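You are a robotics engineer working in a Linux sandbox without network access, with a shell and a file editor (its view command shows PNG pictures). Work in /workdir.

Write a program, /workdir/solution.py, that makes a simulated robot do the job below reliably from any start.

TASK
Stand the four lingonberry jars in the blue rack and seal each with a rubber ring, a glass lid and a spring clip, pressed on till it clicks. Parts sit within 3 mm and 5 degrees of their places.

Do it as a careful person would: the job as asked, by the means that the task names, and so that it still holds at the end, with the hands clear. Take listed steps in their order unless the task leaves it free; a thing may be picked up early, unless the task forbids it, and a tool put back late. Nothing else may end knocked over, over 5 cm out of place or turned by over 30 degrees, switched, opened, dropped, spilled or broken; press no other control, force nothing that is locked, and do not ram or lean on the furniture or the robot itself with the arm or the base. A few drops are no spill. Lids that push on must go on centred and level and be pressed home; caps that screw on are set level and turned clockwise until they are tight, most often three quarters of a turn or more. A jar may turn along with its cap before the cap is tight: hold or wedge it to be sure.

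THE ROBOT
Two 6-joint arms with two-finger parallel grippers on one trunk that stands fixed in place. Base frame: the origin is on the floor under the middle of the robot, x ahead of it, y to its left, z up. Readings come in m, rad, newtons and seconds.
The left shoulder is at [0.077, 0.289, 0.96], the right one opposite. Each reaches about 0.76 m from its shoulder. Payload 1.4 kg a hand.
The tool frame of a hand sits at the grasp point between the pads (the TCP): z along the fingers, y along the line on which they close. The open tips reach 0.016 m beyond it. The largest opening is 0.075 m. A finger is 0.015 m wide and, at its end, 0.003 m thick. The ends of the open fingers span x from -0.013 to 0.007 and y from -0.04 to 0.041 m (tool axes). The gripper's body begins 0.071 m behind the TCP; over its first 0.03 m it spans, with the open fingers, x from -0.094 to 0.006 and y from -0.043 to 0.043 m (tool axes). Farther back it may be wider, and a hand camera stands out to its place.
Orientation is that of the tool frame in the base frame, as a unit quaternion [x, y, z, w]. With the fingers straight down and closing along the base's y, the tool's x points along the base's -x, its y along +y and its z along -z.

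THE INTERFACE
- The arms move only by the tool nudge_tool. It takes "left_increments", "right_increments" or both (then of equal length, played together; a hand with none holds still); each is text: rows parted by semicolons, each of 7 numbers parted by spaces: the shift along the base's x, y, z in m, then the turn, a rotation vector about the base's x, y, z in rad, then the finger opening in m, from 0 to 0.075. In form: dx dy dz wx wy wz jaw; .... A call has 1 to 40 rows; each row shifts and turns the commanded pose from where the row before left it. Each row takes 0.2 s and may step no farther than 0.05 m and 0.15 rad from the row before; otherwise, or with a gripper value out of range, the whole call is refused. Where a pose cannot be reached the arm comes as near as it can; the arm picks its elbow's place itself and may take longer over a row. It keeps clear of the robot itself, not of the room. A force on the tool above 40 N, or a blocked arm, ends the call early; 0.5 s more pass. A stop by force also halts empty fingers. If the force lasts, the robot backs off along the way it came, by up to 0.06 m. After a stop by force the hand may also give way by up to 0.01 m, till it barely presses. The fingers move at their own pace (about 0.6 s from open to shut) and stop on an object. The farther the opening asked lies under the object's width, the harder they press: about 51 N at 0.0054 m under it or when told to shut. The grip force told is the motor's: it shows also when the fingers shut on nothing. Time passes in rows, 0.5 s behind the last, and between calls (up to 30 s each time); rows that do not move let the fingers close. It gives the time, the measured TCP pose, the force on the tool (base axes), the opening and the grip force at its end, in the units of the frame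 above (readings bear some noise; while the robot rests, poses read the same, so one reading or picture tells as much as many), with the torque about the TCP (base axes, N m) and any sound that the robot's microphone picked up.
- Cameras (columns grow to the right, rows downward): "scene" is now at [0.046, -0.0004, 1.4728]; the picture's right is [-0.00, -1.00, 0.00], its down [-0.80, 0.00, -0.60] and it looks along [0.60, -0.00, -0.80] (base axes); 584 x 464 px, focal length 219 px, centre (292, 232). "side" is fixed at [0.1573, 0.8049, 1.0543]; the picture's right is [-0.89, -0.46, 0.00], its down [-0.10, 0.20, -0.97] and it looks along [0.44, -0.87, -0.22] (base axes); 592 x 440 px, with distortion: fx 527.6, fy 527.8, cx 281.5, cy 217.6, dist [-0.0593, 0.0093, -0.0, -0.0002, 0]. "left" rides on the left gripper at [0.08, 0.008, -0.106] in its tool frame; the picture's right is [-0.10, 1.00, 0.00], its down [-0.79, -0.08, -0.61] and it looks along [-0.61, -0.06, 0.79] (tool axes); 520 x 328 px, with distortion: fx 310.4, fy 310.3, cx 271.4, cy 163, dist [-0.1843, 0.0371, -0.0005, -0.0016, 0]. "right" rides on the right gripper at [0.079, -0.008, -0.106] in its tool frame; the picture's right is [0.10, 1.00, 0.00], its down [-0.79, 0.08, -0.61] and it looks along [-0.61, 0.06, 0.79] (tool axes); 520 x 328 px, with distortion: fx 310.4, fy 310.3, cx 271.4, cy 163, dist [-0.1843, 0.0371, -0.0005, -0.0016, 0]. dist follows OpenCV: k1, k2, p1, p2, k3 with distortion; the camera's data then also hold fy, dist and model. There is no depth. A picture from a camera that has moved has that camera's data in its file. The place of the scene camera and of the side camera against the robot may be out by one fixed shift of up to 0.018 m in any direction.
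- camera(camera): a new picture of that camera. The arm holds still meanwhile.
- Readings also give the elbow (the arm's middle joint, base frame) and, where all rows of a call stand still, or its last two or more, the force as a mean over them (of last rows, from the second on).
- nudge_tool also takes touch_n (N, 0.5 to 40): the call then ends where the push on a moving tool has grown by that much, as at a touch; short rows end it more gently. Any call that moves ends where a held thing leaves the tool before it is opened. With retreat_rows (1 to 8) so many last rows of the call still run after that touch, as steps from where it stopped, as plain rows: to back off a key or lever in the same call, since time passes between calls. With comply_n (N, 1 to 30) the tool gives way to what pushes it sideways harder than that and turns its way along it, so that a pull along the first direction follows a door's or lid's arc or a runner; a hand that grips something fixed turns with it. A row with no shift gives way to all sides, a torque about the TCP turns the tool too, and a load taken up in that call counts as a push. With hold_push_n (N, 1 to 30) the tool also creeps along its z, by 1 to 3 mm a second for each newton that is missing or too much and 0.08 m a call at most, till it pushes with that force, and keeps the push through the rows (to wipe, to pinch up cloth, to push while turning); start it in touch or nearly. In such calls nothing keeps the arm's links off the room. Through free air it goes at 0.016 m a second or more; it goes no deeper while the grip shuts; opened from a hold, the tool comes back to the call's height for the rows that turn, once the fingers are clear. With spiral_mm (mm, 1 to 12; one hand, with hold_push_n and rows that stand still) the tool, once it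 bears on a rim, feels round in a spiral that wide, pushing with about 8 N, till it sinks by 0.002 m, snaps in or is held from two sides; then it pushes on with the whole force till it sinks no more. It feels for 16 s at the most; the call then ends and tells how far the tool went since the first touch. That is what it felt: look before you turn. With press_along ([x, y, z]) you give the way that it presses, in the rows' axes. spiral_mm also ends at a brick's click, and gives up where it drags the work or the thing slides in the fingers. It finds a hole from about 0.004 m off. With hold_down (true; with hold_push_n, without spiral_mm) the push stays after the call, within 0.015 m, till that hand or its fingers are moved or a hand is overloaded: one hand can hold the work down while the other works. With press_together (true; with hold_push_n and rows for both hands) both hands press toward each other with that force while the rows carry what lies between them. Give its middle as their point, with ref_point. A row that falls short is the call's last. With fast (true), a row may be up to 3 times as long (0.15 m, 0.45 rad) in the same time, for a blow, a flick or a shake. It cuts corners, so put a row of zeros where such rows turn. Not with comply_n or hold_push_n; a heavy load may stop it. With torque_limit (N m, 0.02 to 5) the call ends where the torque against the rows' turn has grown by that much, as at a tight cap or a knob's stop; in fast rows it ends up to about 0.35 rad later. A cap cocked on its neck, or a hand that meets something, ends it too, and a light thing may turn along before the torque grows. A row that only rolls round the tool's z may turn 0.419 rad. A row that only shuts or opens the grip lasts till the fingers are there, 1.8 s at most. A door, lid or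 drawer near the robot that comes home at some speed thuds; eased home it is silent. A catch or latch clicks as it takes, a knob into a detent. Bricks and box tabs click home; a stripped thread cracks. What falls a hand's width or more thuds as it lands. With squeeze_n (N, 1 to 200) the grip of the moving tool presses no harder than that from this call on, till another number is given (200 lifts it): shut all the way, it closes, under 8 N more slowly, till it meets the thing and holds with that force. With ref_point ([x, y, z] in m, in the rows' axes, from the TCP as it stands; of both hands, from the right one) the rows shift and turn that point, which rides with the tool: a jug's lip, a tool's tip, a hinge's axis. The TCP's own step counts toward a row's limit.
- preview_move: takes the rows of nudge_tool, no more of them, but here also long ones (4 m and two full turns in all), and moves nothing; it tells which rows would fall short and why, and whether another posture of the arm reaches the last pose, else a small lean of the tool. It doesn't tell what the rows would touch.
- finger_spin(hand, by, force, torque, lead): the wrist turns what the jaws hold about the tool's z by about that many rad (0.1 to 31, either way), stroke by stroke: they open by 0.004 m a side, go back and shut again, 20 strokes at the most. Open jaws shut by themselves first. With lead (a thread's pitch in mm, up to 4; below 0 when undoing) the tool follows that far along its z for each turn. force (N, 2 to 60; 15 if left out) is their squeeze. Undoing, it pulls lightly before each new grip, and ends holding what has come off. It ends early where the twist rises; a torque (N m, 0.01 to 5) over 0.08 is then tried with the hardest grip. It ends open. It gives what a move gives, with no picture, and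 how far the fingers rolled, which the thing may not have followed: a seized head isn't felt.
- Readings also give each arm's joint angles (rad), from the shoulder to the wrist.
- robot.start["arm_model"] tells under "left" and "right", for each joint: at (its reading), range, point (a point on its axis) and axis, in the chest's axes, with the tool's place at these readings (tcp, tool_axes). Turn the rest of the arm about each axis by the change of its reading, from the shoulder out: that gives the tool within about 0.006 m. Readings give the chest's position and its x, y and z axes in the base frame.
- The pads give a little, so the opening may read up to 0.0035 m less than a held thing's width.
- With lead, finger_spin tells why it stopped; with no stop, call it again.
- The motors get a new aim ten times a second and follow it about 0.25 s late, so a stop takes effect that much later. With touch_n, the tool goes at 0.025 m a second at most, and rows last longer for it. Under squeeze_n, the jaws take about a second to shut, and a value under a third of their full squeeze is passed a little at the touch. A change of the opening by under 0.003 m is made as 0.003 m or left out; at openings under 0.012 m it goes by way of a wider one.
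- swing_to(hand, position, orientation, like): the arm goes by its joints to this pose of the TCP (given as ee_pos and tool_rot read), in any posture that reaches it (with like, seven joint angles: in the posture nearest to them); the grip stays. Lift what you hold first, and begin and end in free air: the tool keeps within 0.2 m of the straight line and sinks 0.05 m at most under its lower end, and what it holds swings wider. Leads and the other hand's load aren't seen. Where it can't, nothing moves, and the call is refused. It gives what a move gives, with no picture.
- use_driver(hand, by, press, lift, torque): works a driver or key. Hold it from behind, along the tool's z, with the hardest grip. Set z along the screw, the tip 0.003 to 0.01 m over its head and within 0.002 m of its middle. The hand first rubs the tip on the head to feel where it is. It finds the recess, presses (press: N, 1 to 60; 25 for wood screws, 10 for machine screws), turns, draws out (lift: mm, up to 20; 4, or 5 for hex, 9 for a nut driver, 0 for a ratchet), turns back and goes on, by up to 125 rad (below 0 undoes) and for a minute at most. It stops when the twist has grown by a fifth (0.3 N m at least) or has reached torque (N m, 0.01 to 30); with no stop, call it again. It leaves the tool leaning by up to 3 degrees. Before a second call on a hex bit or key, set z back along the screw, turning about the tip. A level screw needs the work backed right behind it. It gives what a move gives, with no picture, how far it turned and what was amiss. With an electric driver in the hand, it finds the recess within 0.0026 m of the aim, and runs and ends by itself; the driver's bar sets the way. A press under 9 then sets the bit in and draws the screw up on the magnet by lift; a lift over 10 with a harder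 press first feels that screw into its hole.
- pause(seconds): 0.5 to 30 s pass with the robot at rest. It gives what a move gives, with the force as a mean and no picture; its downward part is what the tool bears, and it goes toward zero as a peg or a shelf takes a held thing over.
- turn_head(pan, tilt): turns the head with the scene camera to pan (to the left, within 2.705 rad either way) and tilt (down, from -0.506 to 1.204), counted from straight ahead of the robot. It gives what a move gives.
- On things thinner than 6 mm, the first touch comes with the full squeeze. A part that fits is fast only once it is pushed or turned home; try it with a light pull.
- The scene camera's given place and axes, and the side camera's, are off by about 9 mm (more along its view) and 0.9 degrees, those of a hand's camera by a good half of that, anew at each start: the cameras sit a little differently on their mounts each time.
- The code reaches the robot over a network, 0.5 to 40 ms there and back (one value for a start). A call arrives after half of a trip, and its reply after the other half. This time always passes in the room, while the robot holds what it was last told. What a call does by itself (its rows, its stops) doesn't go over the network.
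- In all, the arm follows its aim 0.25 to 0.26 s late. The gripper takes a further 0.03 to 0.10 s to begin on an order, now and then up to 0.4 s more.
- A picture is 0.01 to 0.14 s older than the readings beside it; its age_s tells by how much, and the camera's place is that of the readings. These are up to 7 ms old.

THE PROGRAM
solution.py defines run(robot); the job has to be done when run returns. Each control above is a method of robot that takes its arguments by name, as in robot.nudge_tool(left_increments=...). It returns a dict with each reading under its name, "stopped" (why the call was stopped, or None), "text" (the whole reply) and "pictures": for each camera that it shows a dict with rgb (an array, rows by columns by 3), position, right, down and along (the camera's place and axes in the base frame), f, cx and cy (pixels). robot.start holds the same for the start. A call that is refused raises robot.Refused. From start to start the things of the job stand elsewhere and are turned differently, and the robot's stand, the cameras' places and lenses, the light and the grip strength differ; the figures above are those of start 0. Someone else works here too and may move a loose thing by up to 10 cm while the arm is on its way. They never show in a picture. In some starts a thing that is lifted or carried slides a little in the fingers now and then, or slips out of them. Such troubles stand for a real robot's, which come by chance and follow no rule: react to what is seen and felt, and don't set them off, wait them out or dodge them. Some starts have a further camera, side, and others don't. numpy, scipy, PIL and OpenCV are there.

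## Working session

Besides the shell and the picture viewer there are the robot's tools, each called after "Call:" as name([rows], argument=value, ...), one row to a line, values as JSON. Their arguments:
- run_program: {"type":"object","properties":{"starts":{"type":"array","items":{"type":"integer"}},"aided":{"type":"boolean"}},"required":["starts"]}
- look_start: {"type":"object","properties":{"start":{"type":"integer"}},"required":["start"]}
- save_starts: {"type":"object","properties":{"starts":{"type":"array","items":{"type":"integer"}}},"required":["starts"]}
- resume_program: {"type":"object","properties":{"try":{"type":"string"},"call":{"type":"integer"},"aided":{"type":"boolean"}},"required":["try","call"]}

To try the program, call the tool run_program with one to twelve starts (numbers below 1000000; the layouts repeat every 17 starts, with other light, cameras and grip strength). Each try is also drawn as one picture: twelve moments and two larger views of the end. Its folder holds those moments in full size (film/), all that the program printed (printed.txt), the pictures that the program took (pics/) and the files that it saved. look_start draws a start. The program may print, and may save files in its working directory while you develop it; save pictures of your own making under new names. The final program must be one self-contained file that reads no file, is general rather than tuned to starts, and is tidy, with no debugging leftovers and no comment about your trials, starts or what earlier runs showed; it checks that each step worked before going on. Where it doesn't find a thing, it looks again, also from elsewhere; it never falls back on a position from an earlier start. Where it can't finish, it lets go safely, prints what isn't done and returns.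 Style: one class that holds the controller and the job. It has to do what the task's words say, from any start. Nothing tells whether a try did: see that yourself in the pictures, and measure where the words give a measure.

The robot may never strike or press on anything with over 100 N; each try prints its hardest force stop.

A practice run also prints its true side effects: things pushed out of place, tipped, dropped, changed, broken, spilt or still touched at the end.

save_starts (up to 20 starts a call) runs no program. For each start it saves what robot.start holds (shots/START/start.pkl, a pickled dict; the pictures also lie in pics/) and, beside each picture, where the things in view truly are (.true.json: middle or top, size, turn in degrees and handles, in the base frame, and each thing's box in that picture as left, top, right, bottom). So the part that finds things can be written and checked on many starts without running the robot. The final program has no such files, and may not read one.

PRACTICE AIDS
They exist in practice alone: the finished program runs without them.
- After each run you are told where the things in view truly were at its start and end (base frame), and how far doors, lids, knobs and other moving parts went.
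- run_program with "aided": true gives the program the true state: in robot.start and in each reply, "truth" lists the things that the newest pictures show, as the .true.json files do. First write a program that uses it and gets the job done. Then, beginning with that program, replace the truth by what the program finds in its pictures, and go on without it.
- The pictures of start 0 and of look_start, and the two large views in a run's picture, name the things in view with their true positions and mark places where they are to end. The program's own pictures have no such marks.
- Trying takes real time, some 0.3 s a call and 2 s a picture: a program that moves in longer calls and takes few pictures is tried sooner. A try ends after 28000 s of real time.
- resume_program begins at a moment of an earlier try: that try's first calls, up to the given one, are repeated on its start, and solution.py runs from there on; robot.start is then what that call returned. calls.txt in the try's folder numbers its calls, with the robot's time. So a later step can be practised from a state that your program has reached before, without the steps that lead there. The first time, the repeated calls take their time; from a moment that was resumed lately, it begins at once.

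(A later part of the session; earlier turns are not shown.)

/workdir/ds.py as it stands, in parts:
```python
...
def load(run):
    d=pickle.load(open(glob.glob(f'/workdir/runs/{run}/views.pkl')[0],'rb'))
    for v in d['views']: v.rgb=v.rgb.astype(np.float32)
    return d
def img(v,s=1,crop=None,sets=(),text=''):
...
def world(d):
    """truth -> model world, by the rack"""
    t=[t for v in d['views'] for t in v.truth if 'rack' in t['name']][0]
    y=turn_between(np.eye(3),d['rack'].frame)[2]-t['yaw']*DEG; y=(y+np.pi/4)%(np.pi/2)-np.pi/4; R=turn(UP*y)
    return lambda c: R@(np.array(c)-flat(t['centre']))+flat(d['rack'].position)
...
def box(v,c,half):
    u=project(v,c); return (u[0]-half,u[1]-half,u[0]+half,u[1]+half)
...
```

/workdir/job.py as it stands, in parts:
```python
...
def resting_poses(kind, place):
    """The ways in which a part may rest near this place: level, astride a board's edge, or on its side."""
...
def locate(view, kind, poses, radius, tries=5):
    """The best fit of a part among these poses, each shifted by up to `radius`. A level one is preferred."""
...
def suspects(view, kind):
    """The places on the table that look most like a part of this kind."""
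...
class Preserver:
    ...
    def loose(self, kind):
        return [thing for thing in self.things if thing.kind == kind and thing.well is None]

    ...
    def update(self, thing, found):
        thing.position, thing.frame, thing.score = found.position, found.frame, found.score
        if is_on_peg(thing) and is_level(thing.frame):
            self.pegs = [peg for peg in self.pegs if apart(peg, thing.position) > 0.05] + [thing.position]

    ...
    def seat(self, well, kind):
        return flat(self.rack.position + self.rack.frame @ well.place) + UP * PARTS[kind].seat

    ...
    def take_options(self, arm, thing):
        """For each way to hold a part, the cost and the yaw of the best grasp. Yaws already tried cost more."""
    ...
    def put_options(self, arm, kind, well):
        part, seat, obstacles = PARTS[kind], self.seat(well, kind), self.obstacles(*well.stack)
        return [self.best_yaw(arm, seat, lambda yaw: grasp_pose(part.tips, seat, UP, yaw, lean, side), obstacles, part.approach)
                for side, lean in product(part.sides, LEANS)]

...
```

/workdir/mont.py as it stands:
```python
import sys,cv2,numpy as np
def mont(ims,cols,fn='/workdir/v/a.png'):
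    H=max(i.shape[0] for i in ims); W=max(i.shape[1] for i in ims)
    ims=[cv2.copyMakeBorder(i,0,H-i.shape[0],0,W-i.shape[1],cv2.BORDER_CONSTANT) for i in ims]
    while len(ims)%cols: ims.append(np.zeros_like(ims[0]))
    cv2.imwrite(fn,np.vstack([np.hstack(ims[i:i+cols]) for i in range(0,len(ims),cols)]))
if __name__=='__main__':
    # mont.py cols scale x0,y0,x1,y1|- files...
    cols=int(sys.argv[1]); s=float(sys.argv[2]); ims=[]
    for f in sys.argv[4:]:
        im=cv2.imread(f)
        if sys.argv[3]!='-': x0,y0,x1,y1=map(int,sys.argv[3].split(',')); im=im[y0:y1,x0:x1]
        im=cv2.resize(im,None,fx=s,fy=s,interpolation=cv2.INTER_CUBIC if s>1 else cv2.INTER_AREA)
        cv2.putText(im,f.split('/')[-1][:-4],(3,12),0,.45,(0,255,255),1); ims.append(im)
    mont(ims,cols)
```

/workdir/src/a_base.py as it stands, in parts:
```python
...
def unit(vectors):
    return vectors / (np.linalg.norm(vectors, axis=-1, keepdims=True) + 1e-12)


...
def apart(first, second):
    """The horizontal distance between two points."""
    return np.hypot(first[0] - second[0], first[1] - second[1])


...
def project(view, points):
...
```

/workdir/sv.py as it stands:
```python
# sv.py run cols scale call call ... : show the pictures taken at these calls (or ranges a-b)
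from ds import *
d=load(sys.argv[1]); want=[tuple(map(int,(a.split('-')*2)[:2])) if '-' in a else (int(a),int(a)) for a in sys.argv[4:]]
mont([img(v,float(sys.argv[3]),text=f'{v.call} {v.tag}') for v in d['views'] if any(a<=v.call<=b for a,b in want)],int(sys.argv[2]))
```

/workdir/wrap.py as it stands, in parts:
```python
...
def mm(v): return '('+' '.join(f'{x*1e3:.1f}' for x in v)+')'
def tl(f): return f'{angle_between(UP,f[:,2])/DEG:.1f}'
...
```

Call:
run_program(starts=[2,7], aided=true)

```text
start 2: the program ran to its end; ended at 720 s after 447 calls; force stops 0; side effects: none; picture: runs/043_start2/film.png
truly, at the start (base frame, m): preserving rack middle [0.43, 0.096, 0.759], turned -98.0 degrees; lingonberry jar middle [0.557, 0.508, 0.786], turned -81.0 degrees; rubber ring middle [0.553, 0.289, 0.767], turned -93.0 degrees; glass lid middle [0.539, 0.41, 0.756], turned 178.0 degrees; lingonberry jar middle [0.573, -0.301, 0.786], turned -111.0 degrees; rubber ring middle [0.56, -0.1, 0.767], turned -90.0 degrees; glass lid middle [0.619, -0.207, 0.753], turned 161.0 degrees; lingonberry jar middle [0.358, 0.506, 0.786], turned 0.0 degrees; rubber ring middle [0.383, 0.298, 0.767], turned -93.0 degrees; glass lid middle [0.479, 0.493, 0.756], turned -93.0 degrees; lingonberry jar middle [0.384, -0.411, 0.768], turned -173.0 degrees; rubber ring middle [0.39, -0.1, 0.767], turned -90.0 degrees; glass lid middle [0.475, -0.3, 0.756], turned -90.0 degrees; spring clip middle [0.474, 0.293, 0.772], turned -93.0 degrees; spring clip middle [0.439, -0.212, 0.772], turned 176.0 degrees; spring clip middle [0.354, 0.42, 0.77], turned -73.0 degrees
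truly, at the end (base frame, m): preserving rack middle [0.43, 0.096, 0.759], turned -98.0 degrees; lingonberry jar middle [0.487, 0.138, 0.784], turned -111.0 degrees; rubber ring middle [0.487, 0.138, 0.813], turned -109.0 degrees; glass lid middle [0.389, 0.152, 0.821], turned 154.0 degrees; lingonberry jar middle [0.474, 0.04, 0.784], turned -71.0 degrees; rubber ring middle [0.563, -0.089, 0.766], turned -93.0 degrees; glass lid middle [0.62, -0.208, 0.753], turned 162.0 degrees; lingonberry jar middle [0.388, 0.152, 0.784], turned -61.0 degrees; rubber ring middle [0.388, 0.153, 0.813], turned -121.0 degrees; glass lid middle [0.488, 0.137, 0.821], turned -141.0 degrees; lingonberry jar middle [0.374, 0.054, 0.784], turned 41.0 degrees; rubber ring middle [0.473, 0.041, 0.813], turned -84.0 degrees; glass lid middle [0.474, 0.041, 0.821], turned -79.0 degrees; spring clip middle [0.475, 0.293, 0.772], turned -93.0 degrees; spring clip middle [0.44, -0.212, 0.772], turned 175.0 degrees; spring clip middle [0.354, 0.42, 0.77], turned -73.0 degrees

start 7: the program ran to its end; ended at 762 s after 455 calls; force stops 0; side effects: none; picture: runs/043_start7/film.png
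truly, at the start (base frame, m): preserving rack middle [0.443, 0.04, 0.759], turned 80.0 degrees; lingonberry jar middle [0.671, 0.453, 0.768], turned -88.0 degrees; rubber ring middle [0.56, 0.23, 0.767], turned -90.0 degrees; glass lid middle [0.582, 0.334, 0.756], turned -78.0 degrees; lingonberry jar middle [0.655, -0.254, 0.776], turned 142.0 degrees; rubber ring middle [0.56, -0.15, 0.767], turned -90.0 degrees; glass lid middle [0.552, -0.207, 0.756], turned 55.0 degrees; lingonberry jar middle [0.39, 0.43, 0.786], turned -90.0 degrees; rubber ring middle [0.39, 0.23, 0.767], turned -90.0 degrees; glass lid middle [0.48, 0.477, 0.756], turned 147.0 degrees; lingonberry jar middle [0.348, -0.379, 0.786], turned -6.0 degrees; rubber ring middle [0.39, -0.15, 0.767], turned -90.0 degrees; glass lid middle [0.475, -0.35, 0.756], turned -90.0 degrees; spring clip middle [0.482, 0.23, 0.772], turned -90.0 degrees; spring clip middle [0.577, -0.358, 0.772], turned -63.0 degrees; spring clip middle [0.456, 0.34, 0.772], turned 169.0 degrees
truly, at the end (base frame, m): preserving rack middle [0.443, 0.04, 0.759], turned 80.0 degrees; lingonberry jar middle [0.403, 0.097, 0.784], turned -80.0 degrees; rubber ring middle [0.56, 0.23, 0.767], turned -90.0 degrees; glass lid middle [0.384, 0.0, 0.821], turned -122.0 degrees; lingonberry jar middle [0.655, -0.254, 0.776], turned 142.0 degrees; rubber ring middle [0.56, -0.15, 0.768], turned -90.0 degrees; glass lid middle [0.552, -0.207, 0.756], turned 55.0 degrees; lingonberry jar middle [0.385, 0.0, 0.784], turned -154.0 degrees; rubber ring middle [0.39, 0.23, 0.767], turned -90.0 degrees; glass lid middle [0.48, 0.477, 0.756], turned 147.0 degrees; lingonberry jar middle [0.484, -0.018, 0.784], turned 42.0 degrees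; rubber ring middle [0.384, 0.0, 0.813], turned -76.0 degrees; glass lid middle [0.475, -0.35, 0.756], turned -90.0 degrees; spring clip middle [0.482, 0.23, 0.772], turned -90.0 degrees; spring clip middle [0.577, -0.358, 0.772], turned -63.0 degrees; spring clip middle [0.381, -0.006, 0.826], turned 145.0 degrees
```

```bash
cd /workdir; cut -c1-170 runs/043_start2/out.txt | head -230
```

```text
[47 70s] === step 1 jar known 4 plan 0.7s right [ 0.562 -0.299  0.749] tilt 0.8 cost 0.6 lean 15 yaw 0 side 0
[50 78s]  seen [ 0.5616 -0.2992  0.7493] tilt 0.2 score 0.67 ([0.573, -0.301, 0.786], 0)
[52 84s]  in err (0.9 -0.2 5.1)
[56 87s]  load (20.7 -0.1 69.5) d (1.0 -0.1 2.4) pitch 14.6 roll 0.0 score 0.65/0.37 w 0.0572
[59 92s]  load (20.7 -0.1 69.5) d (0.1 -0.1 -0.6) pitch 14.2 roll 0.2 score 0.52/0.50 w 0.0572
[59 92s]  rack ('(0.9 0.4 0.1)', 0.71, 299)
[62 96s]  load (20.7 -0.1 69.5) d (0.1 0.1 -0.5) pitch 14.3 roll -0.1 score 0.57/0.55 w 0.0572
[62 96s]  rack ('(0.1 2.5 1.4)', 0.7, 189)
[66 107s]  lower True load off seat (-0.7 -1.9 -1.1)
[71 112s]  EXAMINE jar seated truth (0.784, 0, '(0.0 0.0)')
[71 112s] === step 2 jar known 3 plan 0.7s right [ 0.378 -0.377  0.764] tilt 87.9 cost 0.3 lean 10 yaw 0 side 0
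[74 118s]  seen [ 0.3721 -0.3722  0.77  ] tilt 88.0 score 0.59 ([0.384, -0.411, 0.768], 87)
[77 126s]  in err (1.4 -1.4 2.9)
[81 131s]  load (63.2 -0.0 7.8) d (-0.7 0.3 5.6) pitch 89.4 roll 1.0 score 0.12/0.03 w 0.0572
[84 136s]  load (63.2 -0.0 7.8) d (-0.1 1.0 2.3) pitch 88.9 roll 0.6 score 0.16/0.11 w 0.0569
[85 136s]  load (63.2 -0.0 7.8) d (2.0 1.1 -2.7) pitch 89.7 roll 1.5 score 0.16/0.12 w 0.0569
[85 136s] TROUBLE the jar can't be brought there as it lies in the hand
[85 136s] TROUBLE the jar can't be brought there as it lies in the hand
[86 138s]   ! right ['heard: thud']
[87 139s] === step 3 jar known 3 plan 0.7s right [ 0.372 -0.372  0.77 ] tilt 88.0 cost 0.3 lean 10 yaw 0 side 0
[90 142s]  seen [ 0.3804 -0.437   0.7664] tilt 86.7 score 0.61 ([0.362, -0.425, 0.768], 87)
[93 144s]  seen [ 0.3794 -0.4387  0.7656] tilt 86.0 score 0.67 ([0.362, -0.425, 0.768], 87)
[96 152s]  in err (1.0 -1.1 1.9)
[100 156s]  load (-61.1 0.1 10.5) d (-2.7 0.1 1.1) pitch -87.2 roll 0.2 score 0.31/0.23 w 0.0572
[103 161s]  load (-61.1 0.1 10.5) d (-1.3 -0.6 2.0) pitch -87.9 roll 0.6 score 0.00/0.00 w 0.0569
[104 161s]  load (-61.1 0.1 10.5) d (-0.2 -0.3 -1.5) pitch -88.6 roll 0.2 score 0.00/0.00 w 0.0569
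[104 161s] TROUBLE the jar can't be brought there as it lies in the hand
[104 161s] TROUBLE the jar can't be brought there as it lies in the hand
[106 164s] === step 4 jar known 3 plan 0.7s right [ 0.379 -0.439  0.766] tilt 86.0 cost 0.3 lean 10 yaw 0 side 0
[109 170s]  NOT SEEN [ 0.3794 -0.4387  0.7656] tilt 86.0 score 0.67 ([0.479, -0.476, 0.776], 0)
[112 173s] TROUBLE the jar is not where it was
[114 177s]   ! right ['right hand out of reach, approached as far as the arm can: row 3 (row 3: joint 4 at its end (1 is at the shoul']
[114 177s] === step 5 jar known 3 plan 0.3s right [ 0.463 -0.474  0.737] tilt 2.4 cost 0.3 lean 10 yaw -23 side 0
[117 182s]  seen [ 0.4677 -0.4742  0.7396] tilt 0.4 score 0.77 ([0.479, -0.476, 0.776], 0)
[119 188s]  in err (2.5 -1.1 5.2)
[123 192s]  load (16.4 -0.1 69.2) d (-0.3 -0.1 1.6) pitch 10.8 roll -0.0 score 0.74/0.61 w 0.0569
[126 199s]  load (16.4 -0.1 69.2) d (-0.0 0.0 -0.7) pitch 9.8 roll 0.1 score 0.64/0.62 w 0.0569
[126 199s]  rack ('(-0.4 -2.2 0.3)', 0.55, 132)
[129 203s]  load (16.4 -0.1 69.2) d (-0.1 0.0 -0.6) pitch 9.9 roll -0.1 score 0.68/0.63 w 0.0569
[129 203s]  rack ('(-1.7 0.4 1.3)', 0.81, 100)
[131 209s]  lower True load off seat (-0.3 0.4 -0.2)
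[136 214s]  EXAMINE jar seated truth (0.784, 0, '(0.0 0.0)')
[136 214s] === step 6 jar known 2 plan 0.2s left [0.548 0.508 0.755] tilt 1.8 cost 0.8 lean 20 yaw 8 side 0
[140 224s]  seen [0.5462 0.5184 0.7502] tilt 0.3 score 0.51 ([0.557, 0.508, 0.786], 0)
[145 236s]  in err (-0.3 1.4 3.0)
[149 239s]  load (25.2 1.5 61.4) d (2.8 1.5 -3.0) pitch 22.1 roll -1.0 score 0.55/0.33 w 0.0576
[152 245s]  load (25.2 1.5 61.4) d (0.2 -0.1 -0.8) pitch 22.3 roll -1.2 score 0.45/0.43 w 0.0576
[152 245s]  rack ('(1.5 3.0 -0.2)', 0.94, 98)
[156 252s]  load (25.2 1.5 61.4) d (0.4 0.1 -1.2) pitch 22.5 roll -1.1 score 0.47/0.41 w 0.0576
[156 252s]  rack None
[159 259s]  lower True load off seat (3.0 -0.8 -0.2)
[164 265s]  EXAMINE jar seated truth (0.784, 0, '(0.0 0.0)')
[164 265s] === step 7 jar known 1 plan 0.1s left [0.346 0.512 0.75 ] tilt 1.1 cost 0.3 lean 10 yaw 37 side 0
[167 271s]  seen [0.3413 0.5142 0.75  ] tilt 0.4 score 0.76 ([0.358, 0.506, 0.786], 0)
[169 277s]  in err (1.9 0.4 3.1)
[173 280s]  load (14.8 0.6 61.9) d (0.3 0.6 -3.9) pitch 8.3 roll -0.5 score 0.72/0.37 w 0.0572
[176 286s]  load (14.8 0.6 61.9) d (0.1 -0.1 -0.1) pitch 8.0 roll -0.4 score 0.63/0.61 w 0.0572
[176 286s]  rack ('(-0.8 -0.4 -0.6)', 0.92, 102)
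[179 290s]  load (14.8 0.6 61.9) d (0.3 0.0 -0.3) pitch 8.2 roll -0.4 score 0.61/0.58 w 0.0572
[179 290s]  rack None
[181 296s]  lower True load off seat (0.3 -1.8 0.4)
[186 301s]  EXAMINE jar seated truth (0.784, 0, '(0.0 0.0)')
[186 301s] === step 8 ring known 4 plan 0.9s left [ 0.382 -0.096  0.756] tilt 1.4 cost 0.0 lean 10 yaw -51 side -1
[189 308s]  seen [ 0.385  -0.1046  0.7661] tilt 0.1 score 0.82 ([0.39, -0.1, 0.767], 0)
[192 312s]  seen [ 0.3854 -0.1032  0.7661] tilt 0.1 score 0.85 ([0.39, -0.1, 0.767], 0)
[194 317s]  in err (1.0 -0.2 2.7)
[198 321s]  pinch 0.056600000000000004 3.7
[199 322s]   ! left ['stopped in row 3 (left hand): the held thing left the tool; the commanded pose is now the measured one']
[200 324s]   ! left ['stopped in row 5 (left hand): the held thing left the tool; the commanded pose is now the measured one']
[206 331s]  seen [ 0.3903 -0.096   0.7663] tilt 30.6 score 0.98 ([0.396, -0.092, 0.766], 32)
[210 340s]  in err (0.9 -1.2 4.5)
[214 343s]  load (5.2 24.5 15.5) d (-3.2 -1.1 -5.5) pitch 18.5 roll 6.0 score 0.92/0.26 w 0.0065
[217 347s]  load (5.2 24.5 15.5) d (-0.3 0.2 0.3) pitch 18.2 roll 5.2 score 0.87/0.87 w 0.0065
[217 347s]  jar ('(1.8 -4.4 2.1)', 0.52)
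[220 351s]  load (5.2 24.5 15.5) d (0.2 -0.1 -0.8) pitch 18.6 roll 5.6 score 0.75/0.75 w 0.0065
[220 351s]  jar ('(1.8 -0.7 2.0)', 0.55)
[223 359s]  lower True load off seat (-0.0 0.7 15.2)
[228 364s]  EXAMINE ring seated truth (0.813, 0, '(-1.0 1.0)')
[228 364s] === step 9 ring known 3 plan 0.9s left [0.542 0.285 0.755] tilt 0.6 cost 0.5 lean 20 yaw -2 side 1
[231 370s]  seen [0.5422 0.2951 0.7661] tilt 0.1 score 0.94 ([0.553, 0.289, 0.767], 0)
[234 374s]  seen [0.5421 0.2968 0.7661] tilt 0.0 score 0.93 ([0.553, 0.289, 0.767], 0)
[236 380s]  in err (-0.4 -0.3 2.7)
[238 382s]  pinch 0.0568 0.9
[246 392s]  seen [0.541  0.2909 0.7666] tilt 18.9 score 0.99 ([0.552, 0.283, 0.768], 19)
[249 398s]  in err (-0.8 -0.6 3.4)
[253 401s]  load (4.7 -24.6 15.2) d (-0.5 0.1 -4.3) pitch 17.4 roll -1.7 score 0.90/0.24 w 0.0058
[256 405s]  load (4.7 -24.6 15.2) d (-0.4 -0.3 0.4) pitch 16.6 roll -1.3 score 0.89/0.90 w 0.0058
[256 405s]  jar ('(1.1 0.6 0.4)', 0.62)
[260 412s]  load (4.7 -24.6 15.2) d (0.5 0.5 -1.4) pitch 17.4 roll -1.4 score 0.76/0.75 w 0.0058
[260 412s]  jar ('(1.9 1.0 1.0)', 0.48)
[263 419s]  lower True load off seat (0.4 -0.4 12.9)
[268 424s]  EXAMINE ring seated truth (0.818, 10, '(2.0 -1.0)')
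[268 424s]  PINCH
[271 430s]  jar ('(1.2 -5.7 1.2)', 0.61)
[274 438s]  in err (1.1 0.8 2.7)
[280 447s]  EXAMINE ring seated truth (0.813, 0, '(0.0 0.0)')
[280 447s] === step 10 ring known 2 plan 0.6s left [0.365 0.297 0.761] tilt 1.7 cost 0.0 lean 10 yaw -1 side -1
[283 453s]  seen [0.3707 0.3021 0.7659] tilt 0.1 score 0.91 ([0.383, 0.298, 0.767], 0)
[285 459s]  in err (-0.4 0.5 2.7)
[287 461s]  pinch 0.0568 2.7
[288 463s]   ! left ['stopped in row 6 (left hand): the held thing left the tool; the commanded pose is now the measured one']
[295 471s]  seen [0.3695 0.3101 0.7643] tilt 31.2 score 0.98 ([0.382, 0.305, 0.766], 32)
[298 477s]  in err (-4.1 -0.9 1.5)
[302 480s]  load (3.5 23.7 18.9) d (2.5 -1.7 -1.2) pitch 10.8 roll 14.2 score 0.91/0.23 w 0.0065
[305 485s]  load (3.5 23.7 18.9) d (0.7 -0.3 -1.8) pitch 11.3 roll 14.3 score 0.87/0.86 w 0.0065
[305 485s]  jar ('(-0.2 -6.2 1.0)', 0.52)
[308 490s]  load (3.5 23.7 18.9) d (0.8 -0.6 -2.1) pitch 10.9 roll 15.0 score 0.73/0.74 w 0.0065
[308 490s]  jar ('(-0.9 -2.7 0.3)', 0.51)
[311 497s]  lower True load off seat (-0.7 0.1 14.9)
[316 502s]  EXAMINE ring seated truth (0.813, 0, '(0.0 0.0)')
[316 502s] === step 11 ring known 1 plan 0.3s right [ 0.554 -0.094  0.757] tilt 1.1 cost 46.4 lean -10 yaw 143 side -1
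[320 515s]  seen [ 0.5583 -0.0985  0.768 ] tilt 39.6 score 0.96 ([0.56, -0.1, 0.767], 0)
[320 515s] TROUBLE there is no good way to take the ring
[322 517s] === step 12 ring known 1 plan 0.3s None
[322 517s] === step 13 ring known 1 plan 0.2s right [ 0.558 -0.099  0.768] tilt 39.6 cost 0.3 lean 15 yaw 52 side -1
[325 525s]  seen [ 0.55   -0.0976  0.766 ] tilt 0.1 score 0.96 ([0.56, -0.1, 0.767], 0)
[328 531s]  in err (1.2 0.5 3.5)
[334 538s]  pinch 0.056400000000000006 4.8
[335 539s]   ! right ['stopped in row 3 (right hand): the held thing left the tool; the commanded pose is now the measured one']
[336 541s]   ! right ['stopped in row 3 (right hand): the held thing left the tool; the commanded pose is now the measured one']
[342 550s]  seen [ 0.5573 -0.0945  0.7644] tilt 30.8 score 0.80 ([0.568, -0.094, 0.766], 31)
[342 550s] TROUBLE there is no good way to take the ring
[344 552s] === step 14 ring known 1 plan 0.3s None
[344 552s] === step 15 ring known 1 plan 0.2s right [ 0.557 -0.095  0.764] tilt 30.8 cost 0.3 lean 15 yaw 52 side -1
[347 556s]  seen [ 0.557  -0.0925  0.7629] tilt 30.7 score 0.80 ([0.568, -0.094, 0.766], 31)
[349 562s]  in err (0.1 -0.5 3.6)
[351 564s]  pinch 0.0568 1.2
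[356 570s] TROUBLE there is no good way to take the ring
[358 572s] === step 16 ring known 1 plan 0.3s None
[358 572s] === step 17 ring known 1 plan 0.2s right [ 0.557 -0.092  0.763] tilt 30.7 cost 0.3 lean 15 yaw 53 side -1
[361 576s]  seen [ 0.5579 -0.0946  0.7633] tilt 30.7 score 0.81 ([0.568, -0.095, 0.766], 31)
[365 586s]  in err (1.7 0.6 2.7)
[367 589s]  pinch 0.0568 1.1
[372 595s] TROUBLE there is no good way to take the ring
[374 597s] === step 18 ring known 1 plan 0.3s None
[374 597s] === step 19 lid known 4 plan 0.3s right [ 0.46  -0.298  0.747] tilt 4.7 cost 0.5 lean 20 yaw 30 side 0
[377 602s]  seen [ 0.4619 -0.3022  0.7498] tilt 0.1 score 0.77 ([0.475, -0.301, 0.756], 0)
[379 608s]  in err (0.1 -1.1 2.4)
[383 612s]  load (5.6 0.0 23.9) d (-1.4 0.0 1.4) pitch 21.2 roll -0.4 score 0.82/0.58 w 0.0547
[386 618s]  load (5.6 0.0 23.9) d (-0.6 0.2 0.5) pitch 20.4 roll -0.9 score 0.73/0.73 w 0.0547
[386 618s]  jar ('(-0.4 -2.5 1.1)', 0.75)
[391 626s]  load (5.6 0.0 23.9) d (0.2 0.2 -0.3) pitch 21.0 roll -1.1 score 0.74/0.71 w 0.0547
[391 626s]  jar ('(-0.3 -2.5 0.2)', 0.68)
[395 636s]  lower True load off seat (0.1 0.2 0.8)
[400 642s]  EXAMINE lid seated truth (0.821, 0, '(0.0 1.0)')
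[400 642s] === step 20 lid known 3 plan 0.2s left [0.466 0.491 0.751] tilt 1.5 cost 0.0 lean 10 yaw 25 side 0
[404 651s]  seen [0.4639 0.5021 0.7501] tilt 0.1 score 0.76 ([0.479, 0.493, 0.756], 0)
[406 657s]  in err (1.8 1.2 1.9)
[410 661s]  load (6.3 0.2 17.4) d (-0.7 0.2 -3.9) pitch 9.4 roll -1.4 score 0.86/0.22 w 0.0551
[413 666s]  load (6.3 0.2 17.4) d (0.3 0.0 -0.7) pitch 9.5 roll -0.4 score 0.80/0.75 w 0.0551
[413 666s]  jar ('(0.8 0.1 -0.4)', 0.83)
[416 670s]  load (6.3 0.2 17.4) d (0.5 -0.1 -1.4) pitch 9.3 roll -0.1 score 0.80/0.72 w 0.0551
[416 670s]  jar ('(0.2 -1.0 -0.4)', 0.76)
[418 675s]  lower True load off seat (0.7 -0.5 1.1)
[423 680s]  EXAMINE lid seated truth (0.821, 0, '(1.0 -1.0)')
[423 680s] === step 21 lid known 2 plan 0.1s left [0.527 0.405 0.745] tilt 0.8 cost 0.5 lean 20 yaw -2 side 0
[426 686s]  seen [0.5266 0.4185 0.75  ] tilt 0.0 score 0.81 ([0.539, 0.41, 0.756], 0)
[428 691s]  in err (-1.8 0.4 1.3)
[432 696s]  load (4.1 -0.4 21.7) d (0.2 -0.4 -0.1) pitch 12.9 roll -0.8 score 0.83/0.65 w 0.0551
[435 700s]  load (4.1 -0.4 21.7) d (1.3 0.6 -2.3) pitch 13.1 roll -2.0 score 0.66/0.57 w 0.0551
[435 700s]  jar ('(-0.7 0.8 -0.6)', 0.81)
[438 705s]  load (5.6 0.2 18.6) d (1.5 0.6 -3.1) pitch 13.2 roll -0.8 score 0.73/0.54 w 0.0551
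[438 705s]  jar ('(-0.7 -1.1 -0.0)', 0.64)
[442 714s]  lower True load off seat (-0.2 -1.0 1.0)
[447 720s]  EXAMINE lid seated truth (0.821, 0, '(1.0 0.0)')
[447 720s] === step 22 clip known 4 plan 0.4s left [ 0.344 -0.197  0.741] tilt 11.1 cost 0.1 lean 15 yaw -60 side 0
[447 720s] LIMIT
[447 720s] stacks [1, 3, 3, 3]
[447 720s] real 938
```

```bash
cd /workdir && cut -c1-150 runs/043_start7/out.txt | grep -v " load (" | head -150; python3 sv.py 043_start2 4 0.68 74-104
```

```text
[78 122s] === step 1 jar known 3 plan 0.9s left [0.405 0.421 0.751] tilt 1.9 cost 0.3 lean 10 yaw 19 side 0
[81 130s]  seen [0.407  0.4213 0.7493] tilt 0.4 score 0.70 ([0.39, 0.43, 0.786], 0)
[83 136s]  in err (1.6 0.4 2.1)
[90 146s]  rack ('(2.1 -1.4 1.1)', 0.76, 229)
[94 152s]  rack ('(-1.1 0.2 1.4)', 0.74, 141)
[97 160s]  lower True load off seat (0.6 0.0 1.8)
[102 166s]  EXAMINE jar seated truth (0.784, 0, '(0.0 0.0)')
[102 166s] === step 2 jar known 2 plan 0.8s left [0.644 0.447 0.766] tilt 86.8 cost 4.3 lean 10 yaw 0 side 0
[105 172s]  seen [0.6567 0.4395 0.7614] tilt 86.7 score 0.67 ([0.671, 0.453, 0.768], 87)
[109 182s]  in err (3.1 0.9 4.8)
[117 190s] TROUBLE the jar can't be brought there as it lies in the hand
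[117 190s] TROUBLE the jar can't be brought there as it lies in the hand
[119 193s] === step 3 jar known 2 plan 0.9s right [ 0.344 -0.39   0.747] tilt 1.6 cost 0.4 lean 15 yaw -17 side 0
[123 200s]  seen [ 0.3474 -0.3888  0.7498] tilt 0.2 score 0.71 ([0.348, -0.379, 0.786], 0)
[125 206s]  in err (0.5 -0.5 1.6)
[132 216s]  rack ('(-1.9 1.9 0.2)', 0.65, 193)
[137 225s]  rack ('(0.7 0.2 1.1)', 0.76, 118)
[139 230s]  lower True load off seat (0.6 -0.2 0.1)
[144 235s]  EXAMINE jar seated truth (0.784, 0, '(0.0 0.0)')
[144 235s] === step 4 jar known 1 plan 0.8s left [0.657 0.44  0.761] tilt 86.7 cost 6.9 lean 10 yaw 0 side 0
[148 244s]  NOT SEEN [0.6567 0.4395 0.7614] tilt 86.7 score 0.67 ([0.405, 0.389, 0.786], 0)
[151 247s] TROUBLE the jar is not where it was
[153 252s] === step 5 jar known 0 plan 0.2s None
[248 412s] === step 6 jar known 1 plan 0.2s left [0.414 0.378 0.745] tilt 3.3 cost 0.5 lean 10 yaw -18 side 0
[252 423s]  seen [0.4213 0.3825 0.7493] tilt 0.3 score 0.75 ([0.405, 0.389, 0.786], 0)
[254 428s]  in err (1.3 0.8 2.6)
[261 437s]  rack ('(1.1 -1.1 -0.0)', 0.53, 119)
[264 441s]  rack ('(-1.3 -0.5 0.4)', 0.87, 61)
[266 447s]  lower True load off seat (0.9 0.3 0.3)
[271 452s]  EXAMINE jar seated truth (0.784, 0, '(0.0 0.0)')
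[271 452s] === step 7 jar known 0 plan 0.1s None
[346 580s] === step 8 jar known 1 plan 0.4s left [0.345 0.172 0.778] tilt 86.2 cost 4.4 lean 15 yaw 0 side 0
[350 589s]  NOT SEEN [0.3447 0.1717 0.7776] tilt 86.2 score 0.52 ([0.403, 0.097, 0.784], 0)
[353 592s] TROUBLE the jar is not where it was
[355 595s]   ! left ['left hand out of reach, approached as far as the arm can: row 3 (row 3: joint 4 at its end (1 is at the should']
[355 595s] === step 9 jar known 0 plan 0.1s None
[355 595s] === step 10 ring known 5 plan 0.8s right [ 0.394 -0.159  0.76 ] tilt 2.1 cost 0.0 lean 10 yaw 23 side -1
[359 604s]  seen [ 0.3933 -0.1609  0.7649] tilt 45.7 score 0.96 ([0.39, -0.15, 0.767], 0)
[362 610s]  seen [ 0.3965 -0.1561  0.766 ] tilt 0.1 score 0.85 ([0.39, -0.15, 0.767], 0)
[365 616s]  seen [ 0.3942 -0.1612  0.766 ] tilt 0.1 score 0.92 ([0.39, -0.15, 0.767], 0)
[368 622s]  in err (-0.9 0.0 1.6)
[370 623s]  pinch 0.0568 1.1
[378 633s]  seen [ 0.3922 -0.1525  0.7641] tilt 31.0 score 0.98 ([0.386, -0.142, 0.766], 32)
[380 639s]  in err (0.7 2.4 1.5)
[387 646s]  jar ('(-1.5 1.7 -0.1)', 0.6)
[390 650s]  jar ('(-0.7 0.7 1.1)', 0.59)
[393 657s]  lower True load off seat (0.9 -0.0 14.7)
[398 663s]  EXAMINE ring seated truth (0.813, 0, '(0.0 0.0)')
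[398 663s] === step 11 ring known 4 plan 0.7s None
[398 663s] === step 12 ring known 4 plan 0.7s None
[398 663s] === step 13 ring known 4 plan 0.7s None
[398 663s] === step 14 ring known 4 plan 0.7s None
[398 663s] === step 15 lid known 4 plan 0.1s left [0.6   0.318 0.738] tilt 3.3 cost 0.5 lean 20 yaw 2 side 0
[402 675s]  seen [0.5964 0.3228 0.7492] tilt 0.3 score 0.85 ([0.582, 0.334, 0.756], 0)
[405 682s]  in err (-0.5 -0.5 2.6)
[412 690s]  jar ('(0.4 2.4 0.9)', 0.77)
[415 694s]  jar ('(0.8 1.1 1.9)', 0.73)
[419 704s]  lower True load off seat (2.4 -2.7 1.5)
[424 709s]  EXAMINE lid seated truth (0.821, 0, '(1.0 0.0)')
[424 709s] === step 16 clip known 5 plan 0.1s left [0.522 0.297 0.749] tilt 0.9 cost 0.2 lean 10 yaw -30 side 0
[427 715s]  seen [0.5222 0.2963 0.7497] tilt 0.0 score 0.63 ([0.504, 0.3, 0.772], 0)
[429 721s]  in err (0.4 1.2 2.9)
[437 733s]  jar ('(0.7 0.9 5.3)', 0.71)
[440 737s]  jar None
[444 747s]  lower True load off seat (0.5 -1.5 1.1)
[448 752s]   ! left ['heard: snap']
[449 753s]  press True steps 4 before (0.2 -1.1 6.1) moved (-1.0 0.4 -7.6)
[454 758s]  EXAMINE clip seated truth (0.826, 0, '(-0.4 -0.8)')
[455 762s] stacks [4, 1, 1, 0]
[455 762s] real 987
```

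View /workdir/v/a.png

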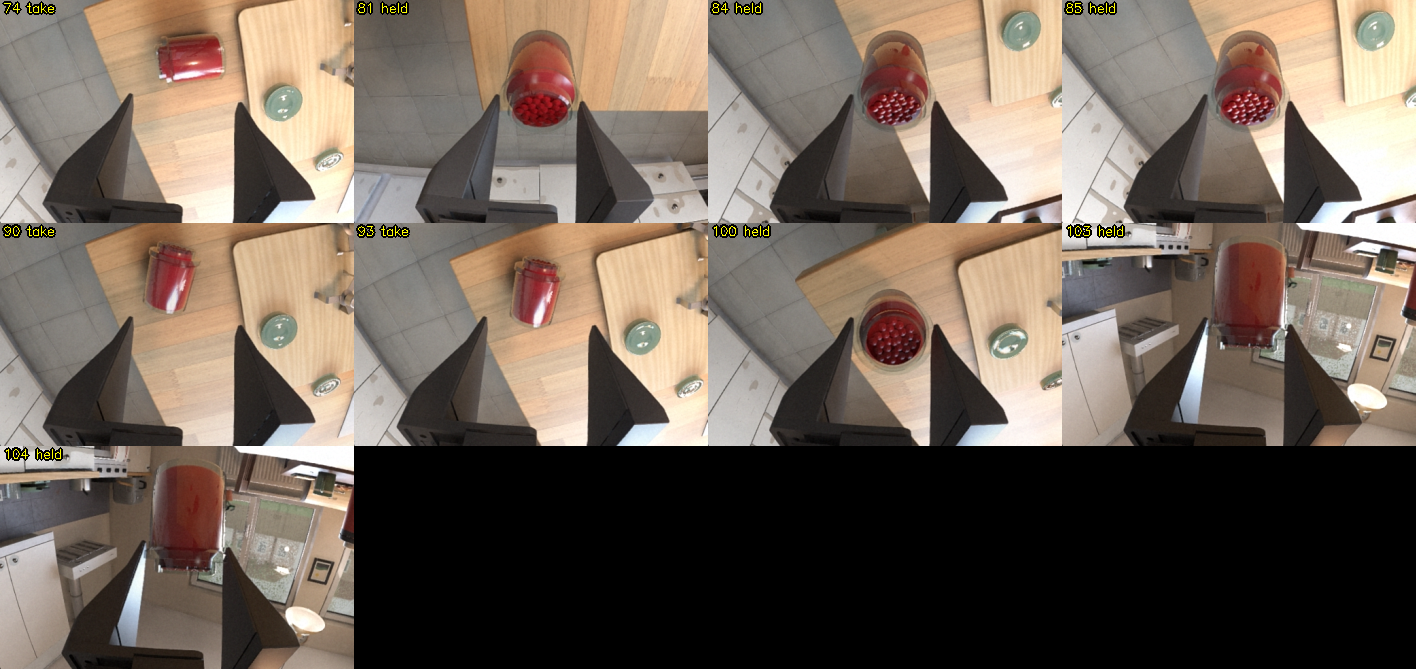

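```bash
cd /workdir && cat >> ds.py <<'E'
def ckpt(run,n):
    b=Preserver.__new__(Preserver); b.__dict__.update(pickle.load(open(f'/workdir/runs/{run}/ck/{n}.pkl','rb'))); return b
E
cat > t17.py <<'E'
from ds import *
b=ckpt(sys.argv[1],sys.argv[2]); kind=sys.argv[3]; level=list(PARTS).index(kind)
for t in b.things: print(t.kind,t.position.round(3),tl(t.frame),round(t.score,2),t.well is not None)
np.set_printoptions(precision=0,suppress=True,linewidth=200)
for w in b.wells:
    if len(w.stack)==level:
        for a in b.arms: print('put',mm(b.seat(w,kind)),a.name,np.minimum([c for c,_ in b.put_options(a,kind,w)],999))
for t in b.loose(kind):
    for a in b.arms: print('take',mm(t.position),a.name,np.minimum([c for c,_ in b.take_options(a,t)],999))
E
python3 t17.py 043_start7 398 ring;  python3 t17.py 043_start2 316 ring | grep -E "put|take"
```

```text
ring [ 0.672 -0.286  0.765] 36.1 0.75 False
jar [ 0.494 -0.031  0.748] 0.0 0.71 True
clip [ 0.389 -0.261  0.75 ] 1.9 0.74 False
jar [ 0.396 -0.011  0.748] 0.0 0.7 True
clip [0.473 0.339 0.749] 0.6 0.77 False
lid [0.6   0.318 0.738] 3.3 0.92 False
ring [0.579 0.214 0.751] 1.2 0.98 False
ring [ 0.395 -0.01   0.813] 0.0 0.98 True
ring [ 0.571 -0.16   0.758] 0.4 0.98 False
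clip [0.522 0.297 0.749] 0.9 0.79 False
jar [0.416 0.087 0.748] 0.0 0.75 True
lid [ 0.553 -0.221  0.747] 1.1 0.87 False
clip [0.488 0.221 0.747] 0.6 0.78 False
clip [ 0.571 -0.377  0.749] 1.2 0.78 False
lid [0.494 0.464 0.747] 19.5 0.89 False
lid [ 0.475 -0.367  0.744] 5.0 0.88 False
ring [0.407 0.223 0.757] 0.8 0.99 False
put (415.8 87.2 812.0) left [0. 0. 0. 0. 0. 0. 0. 0. 0. 0. 0. 0. 0. 0. 0. 0. 0. 0. 0. 0. 0. 0.]
put (415.8 87.2 812.0) right [1. 1. 1. 1. 1. 0. 0. 0. 0. 0. 0. 1. 1. 1. 1. 1. 0. 0. 0. 0. 0. 0.]
put (493.5 -30.9 812.0) left [  2.   2.   3. 999. 999. 999.   0.   0.   0.   0.   0.   2.   2.   3. 999. 999. 999.   0.   0.   0.   0.   0.]
put (493.5 -30.9 812.0) right [1. 1. 1. 1. 0. 0. 0. 0. 0. 0. 0. 1. 1. 1. 1. 0. 0. 0. 0. 0. 0. 0.]
take (672.5 -286.4 764.9) left [999. 999. 999. 999. 999. 999. 999. 999. 999. 999. 999. 999. 999. 999. 999. 999. 999. 999. 999. 999. 999. 999.]
take (672.5 -286.4 764.9) right [  3. 999. 999. 999. 999. 999. 999. 999.   0.   0.   0.   3. 999. 999. 999. 999. 999. 999. 999.   0.   0.   0.]
take (579.0 213.9 751.3) left [114. 110. 165. 165. 141.  97.  79.  72.  73.  73.  89. 100. 100. 136. 136. 136. 136. 137. 145. 143. 143. 142.]
take (579.0 213.9 751.3) right [999. 999. 999. 999. 999. 999. 999. 999. 999. 999. 999. 999. 999. 999. 999. 999. 999. 999. 999. 999. 999. 999.]
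take (570.8 -160.0 758.0) left [999. 999. 999. 999. 999. 999. 999. 999. 999. 999. 999. 999. 999. 999. 999. 999. 999. 999. 999. 999. 999. 999.]
take (570.8 -160.0 758.0) right [2. 1. 1. 0. 0. 0. 0. 0. 0. 0. 0. 1. 1. 1. 1. 1. 0. 0. 0. 0. 0. 1.]
take (407.1 222.8 757.4) left [101. 102. 106. 106. 107. 109. 111. 114. 118. 122. 120.  98.  99. 106. 106. 108. 109. 106. 105. 106. 107. 107.]
take (407.1 222.8 757.4) right [999. 999. 999. 999. 999. 999. 999. 999. 999. 123. 123. 999. 999. 999. 999. 999. 999. 999. 999. 999. 154. 148.]
put (364.7 57.3 812.0) left [0. 0. 0. 0. 0. 0. 0. 0. 0. 0. 0. 0. 0. 0. 0. 0. 0. 0. 0. 0. 0. 0.]
put (364.7 57.3 812.0) right [1. 1. 0. 0. 0. 0. 0. 0. 0. 0. 0. 1. 1. 0. 0. 0. 0. 0. 0. 0. 0. 0.]
take (553.6 -94.4 756.8) left [999. 999. 999. 999. 999. 999. 999. 999. 999. 222. 168. 999. 999. 999. 999. 999. 999. 999. 999. 999.  46.  54.]
take (553.6 -94.4 756.8) right [ 45. 195. 195. 195. 195. 170. 120. 118.  94.  94.  94.  55. 211. 226. 219. 161. 110.  66.  49.  48.  47.  54.]
```

```bash
cd /workdir && python3 - <<'E'
from ds import *
d=load('043_start7'); W=world(d); c=W([0.655,-0.254,0.776]); out=[]
for v in d['views']:
    px=project(v,c)
    if 0<px[0]<520 and 0<px[1]<328 and (c-v.origin)@v.axes[:,2]>0 and v.call<350:
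        S=[p for p in suspects(v,'jar')[:8] if apart(p,c)<.06]
        f=S and locate(v,'jar',resting_poses('jar',S[0]),.03,4)
        el=np.arcsin(-unit(c-v.origin)[2])/DEG
        out.append(img(v,1.5,box(v,c,60),text=f'{v.call} e{el:.0f} '+(f'{f.score:.2f} {tl(f.frame)} z{f.position[2]:.3f}' if f else '-')))
mont(out[:32],8)
E
```

```text
(no output)
```

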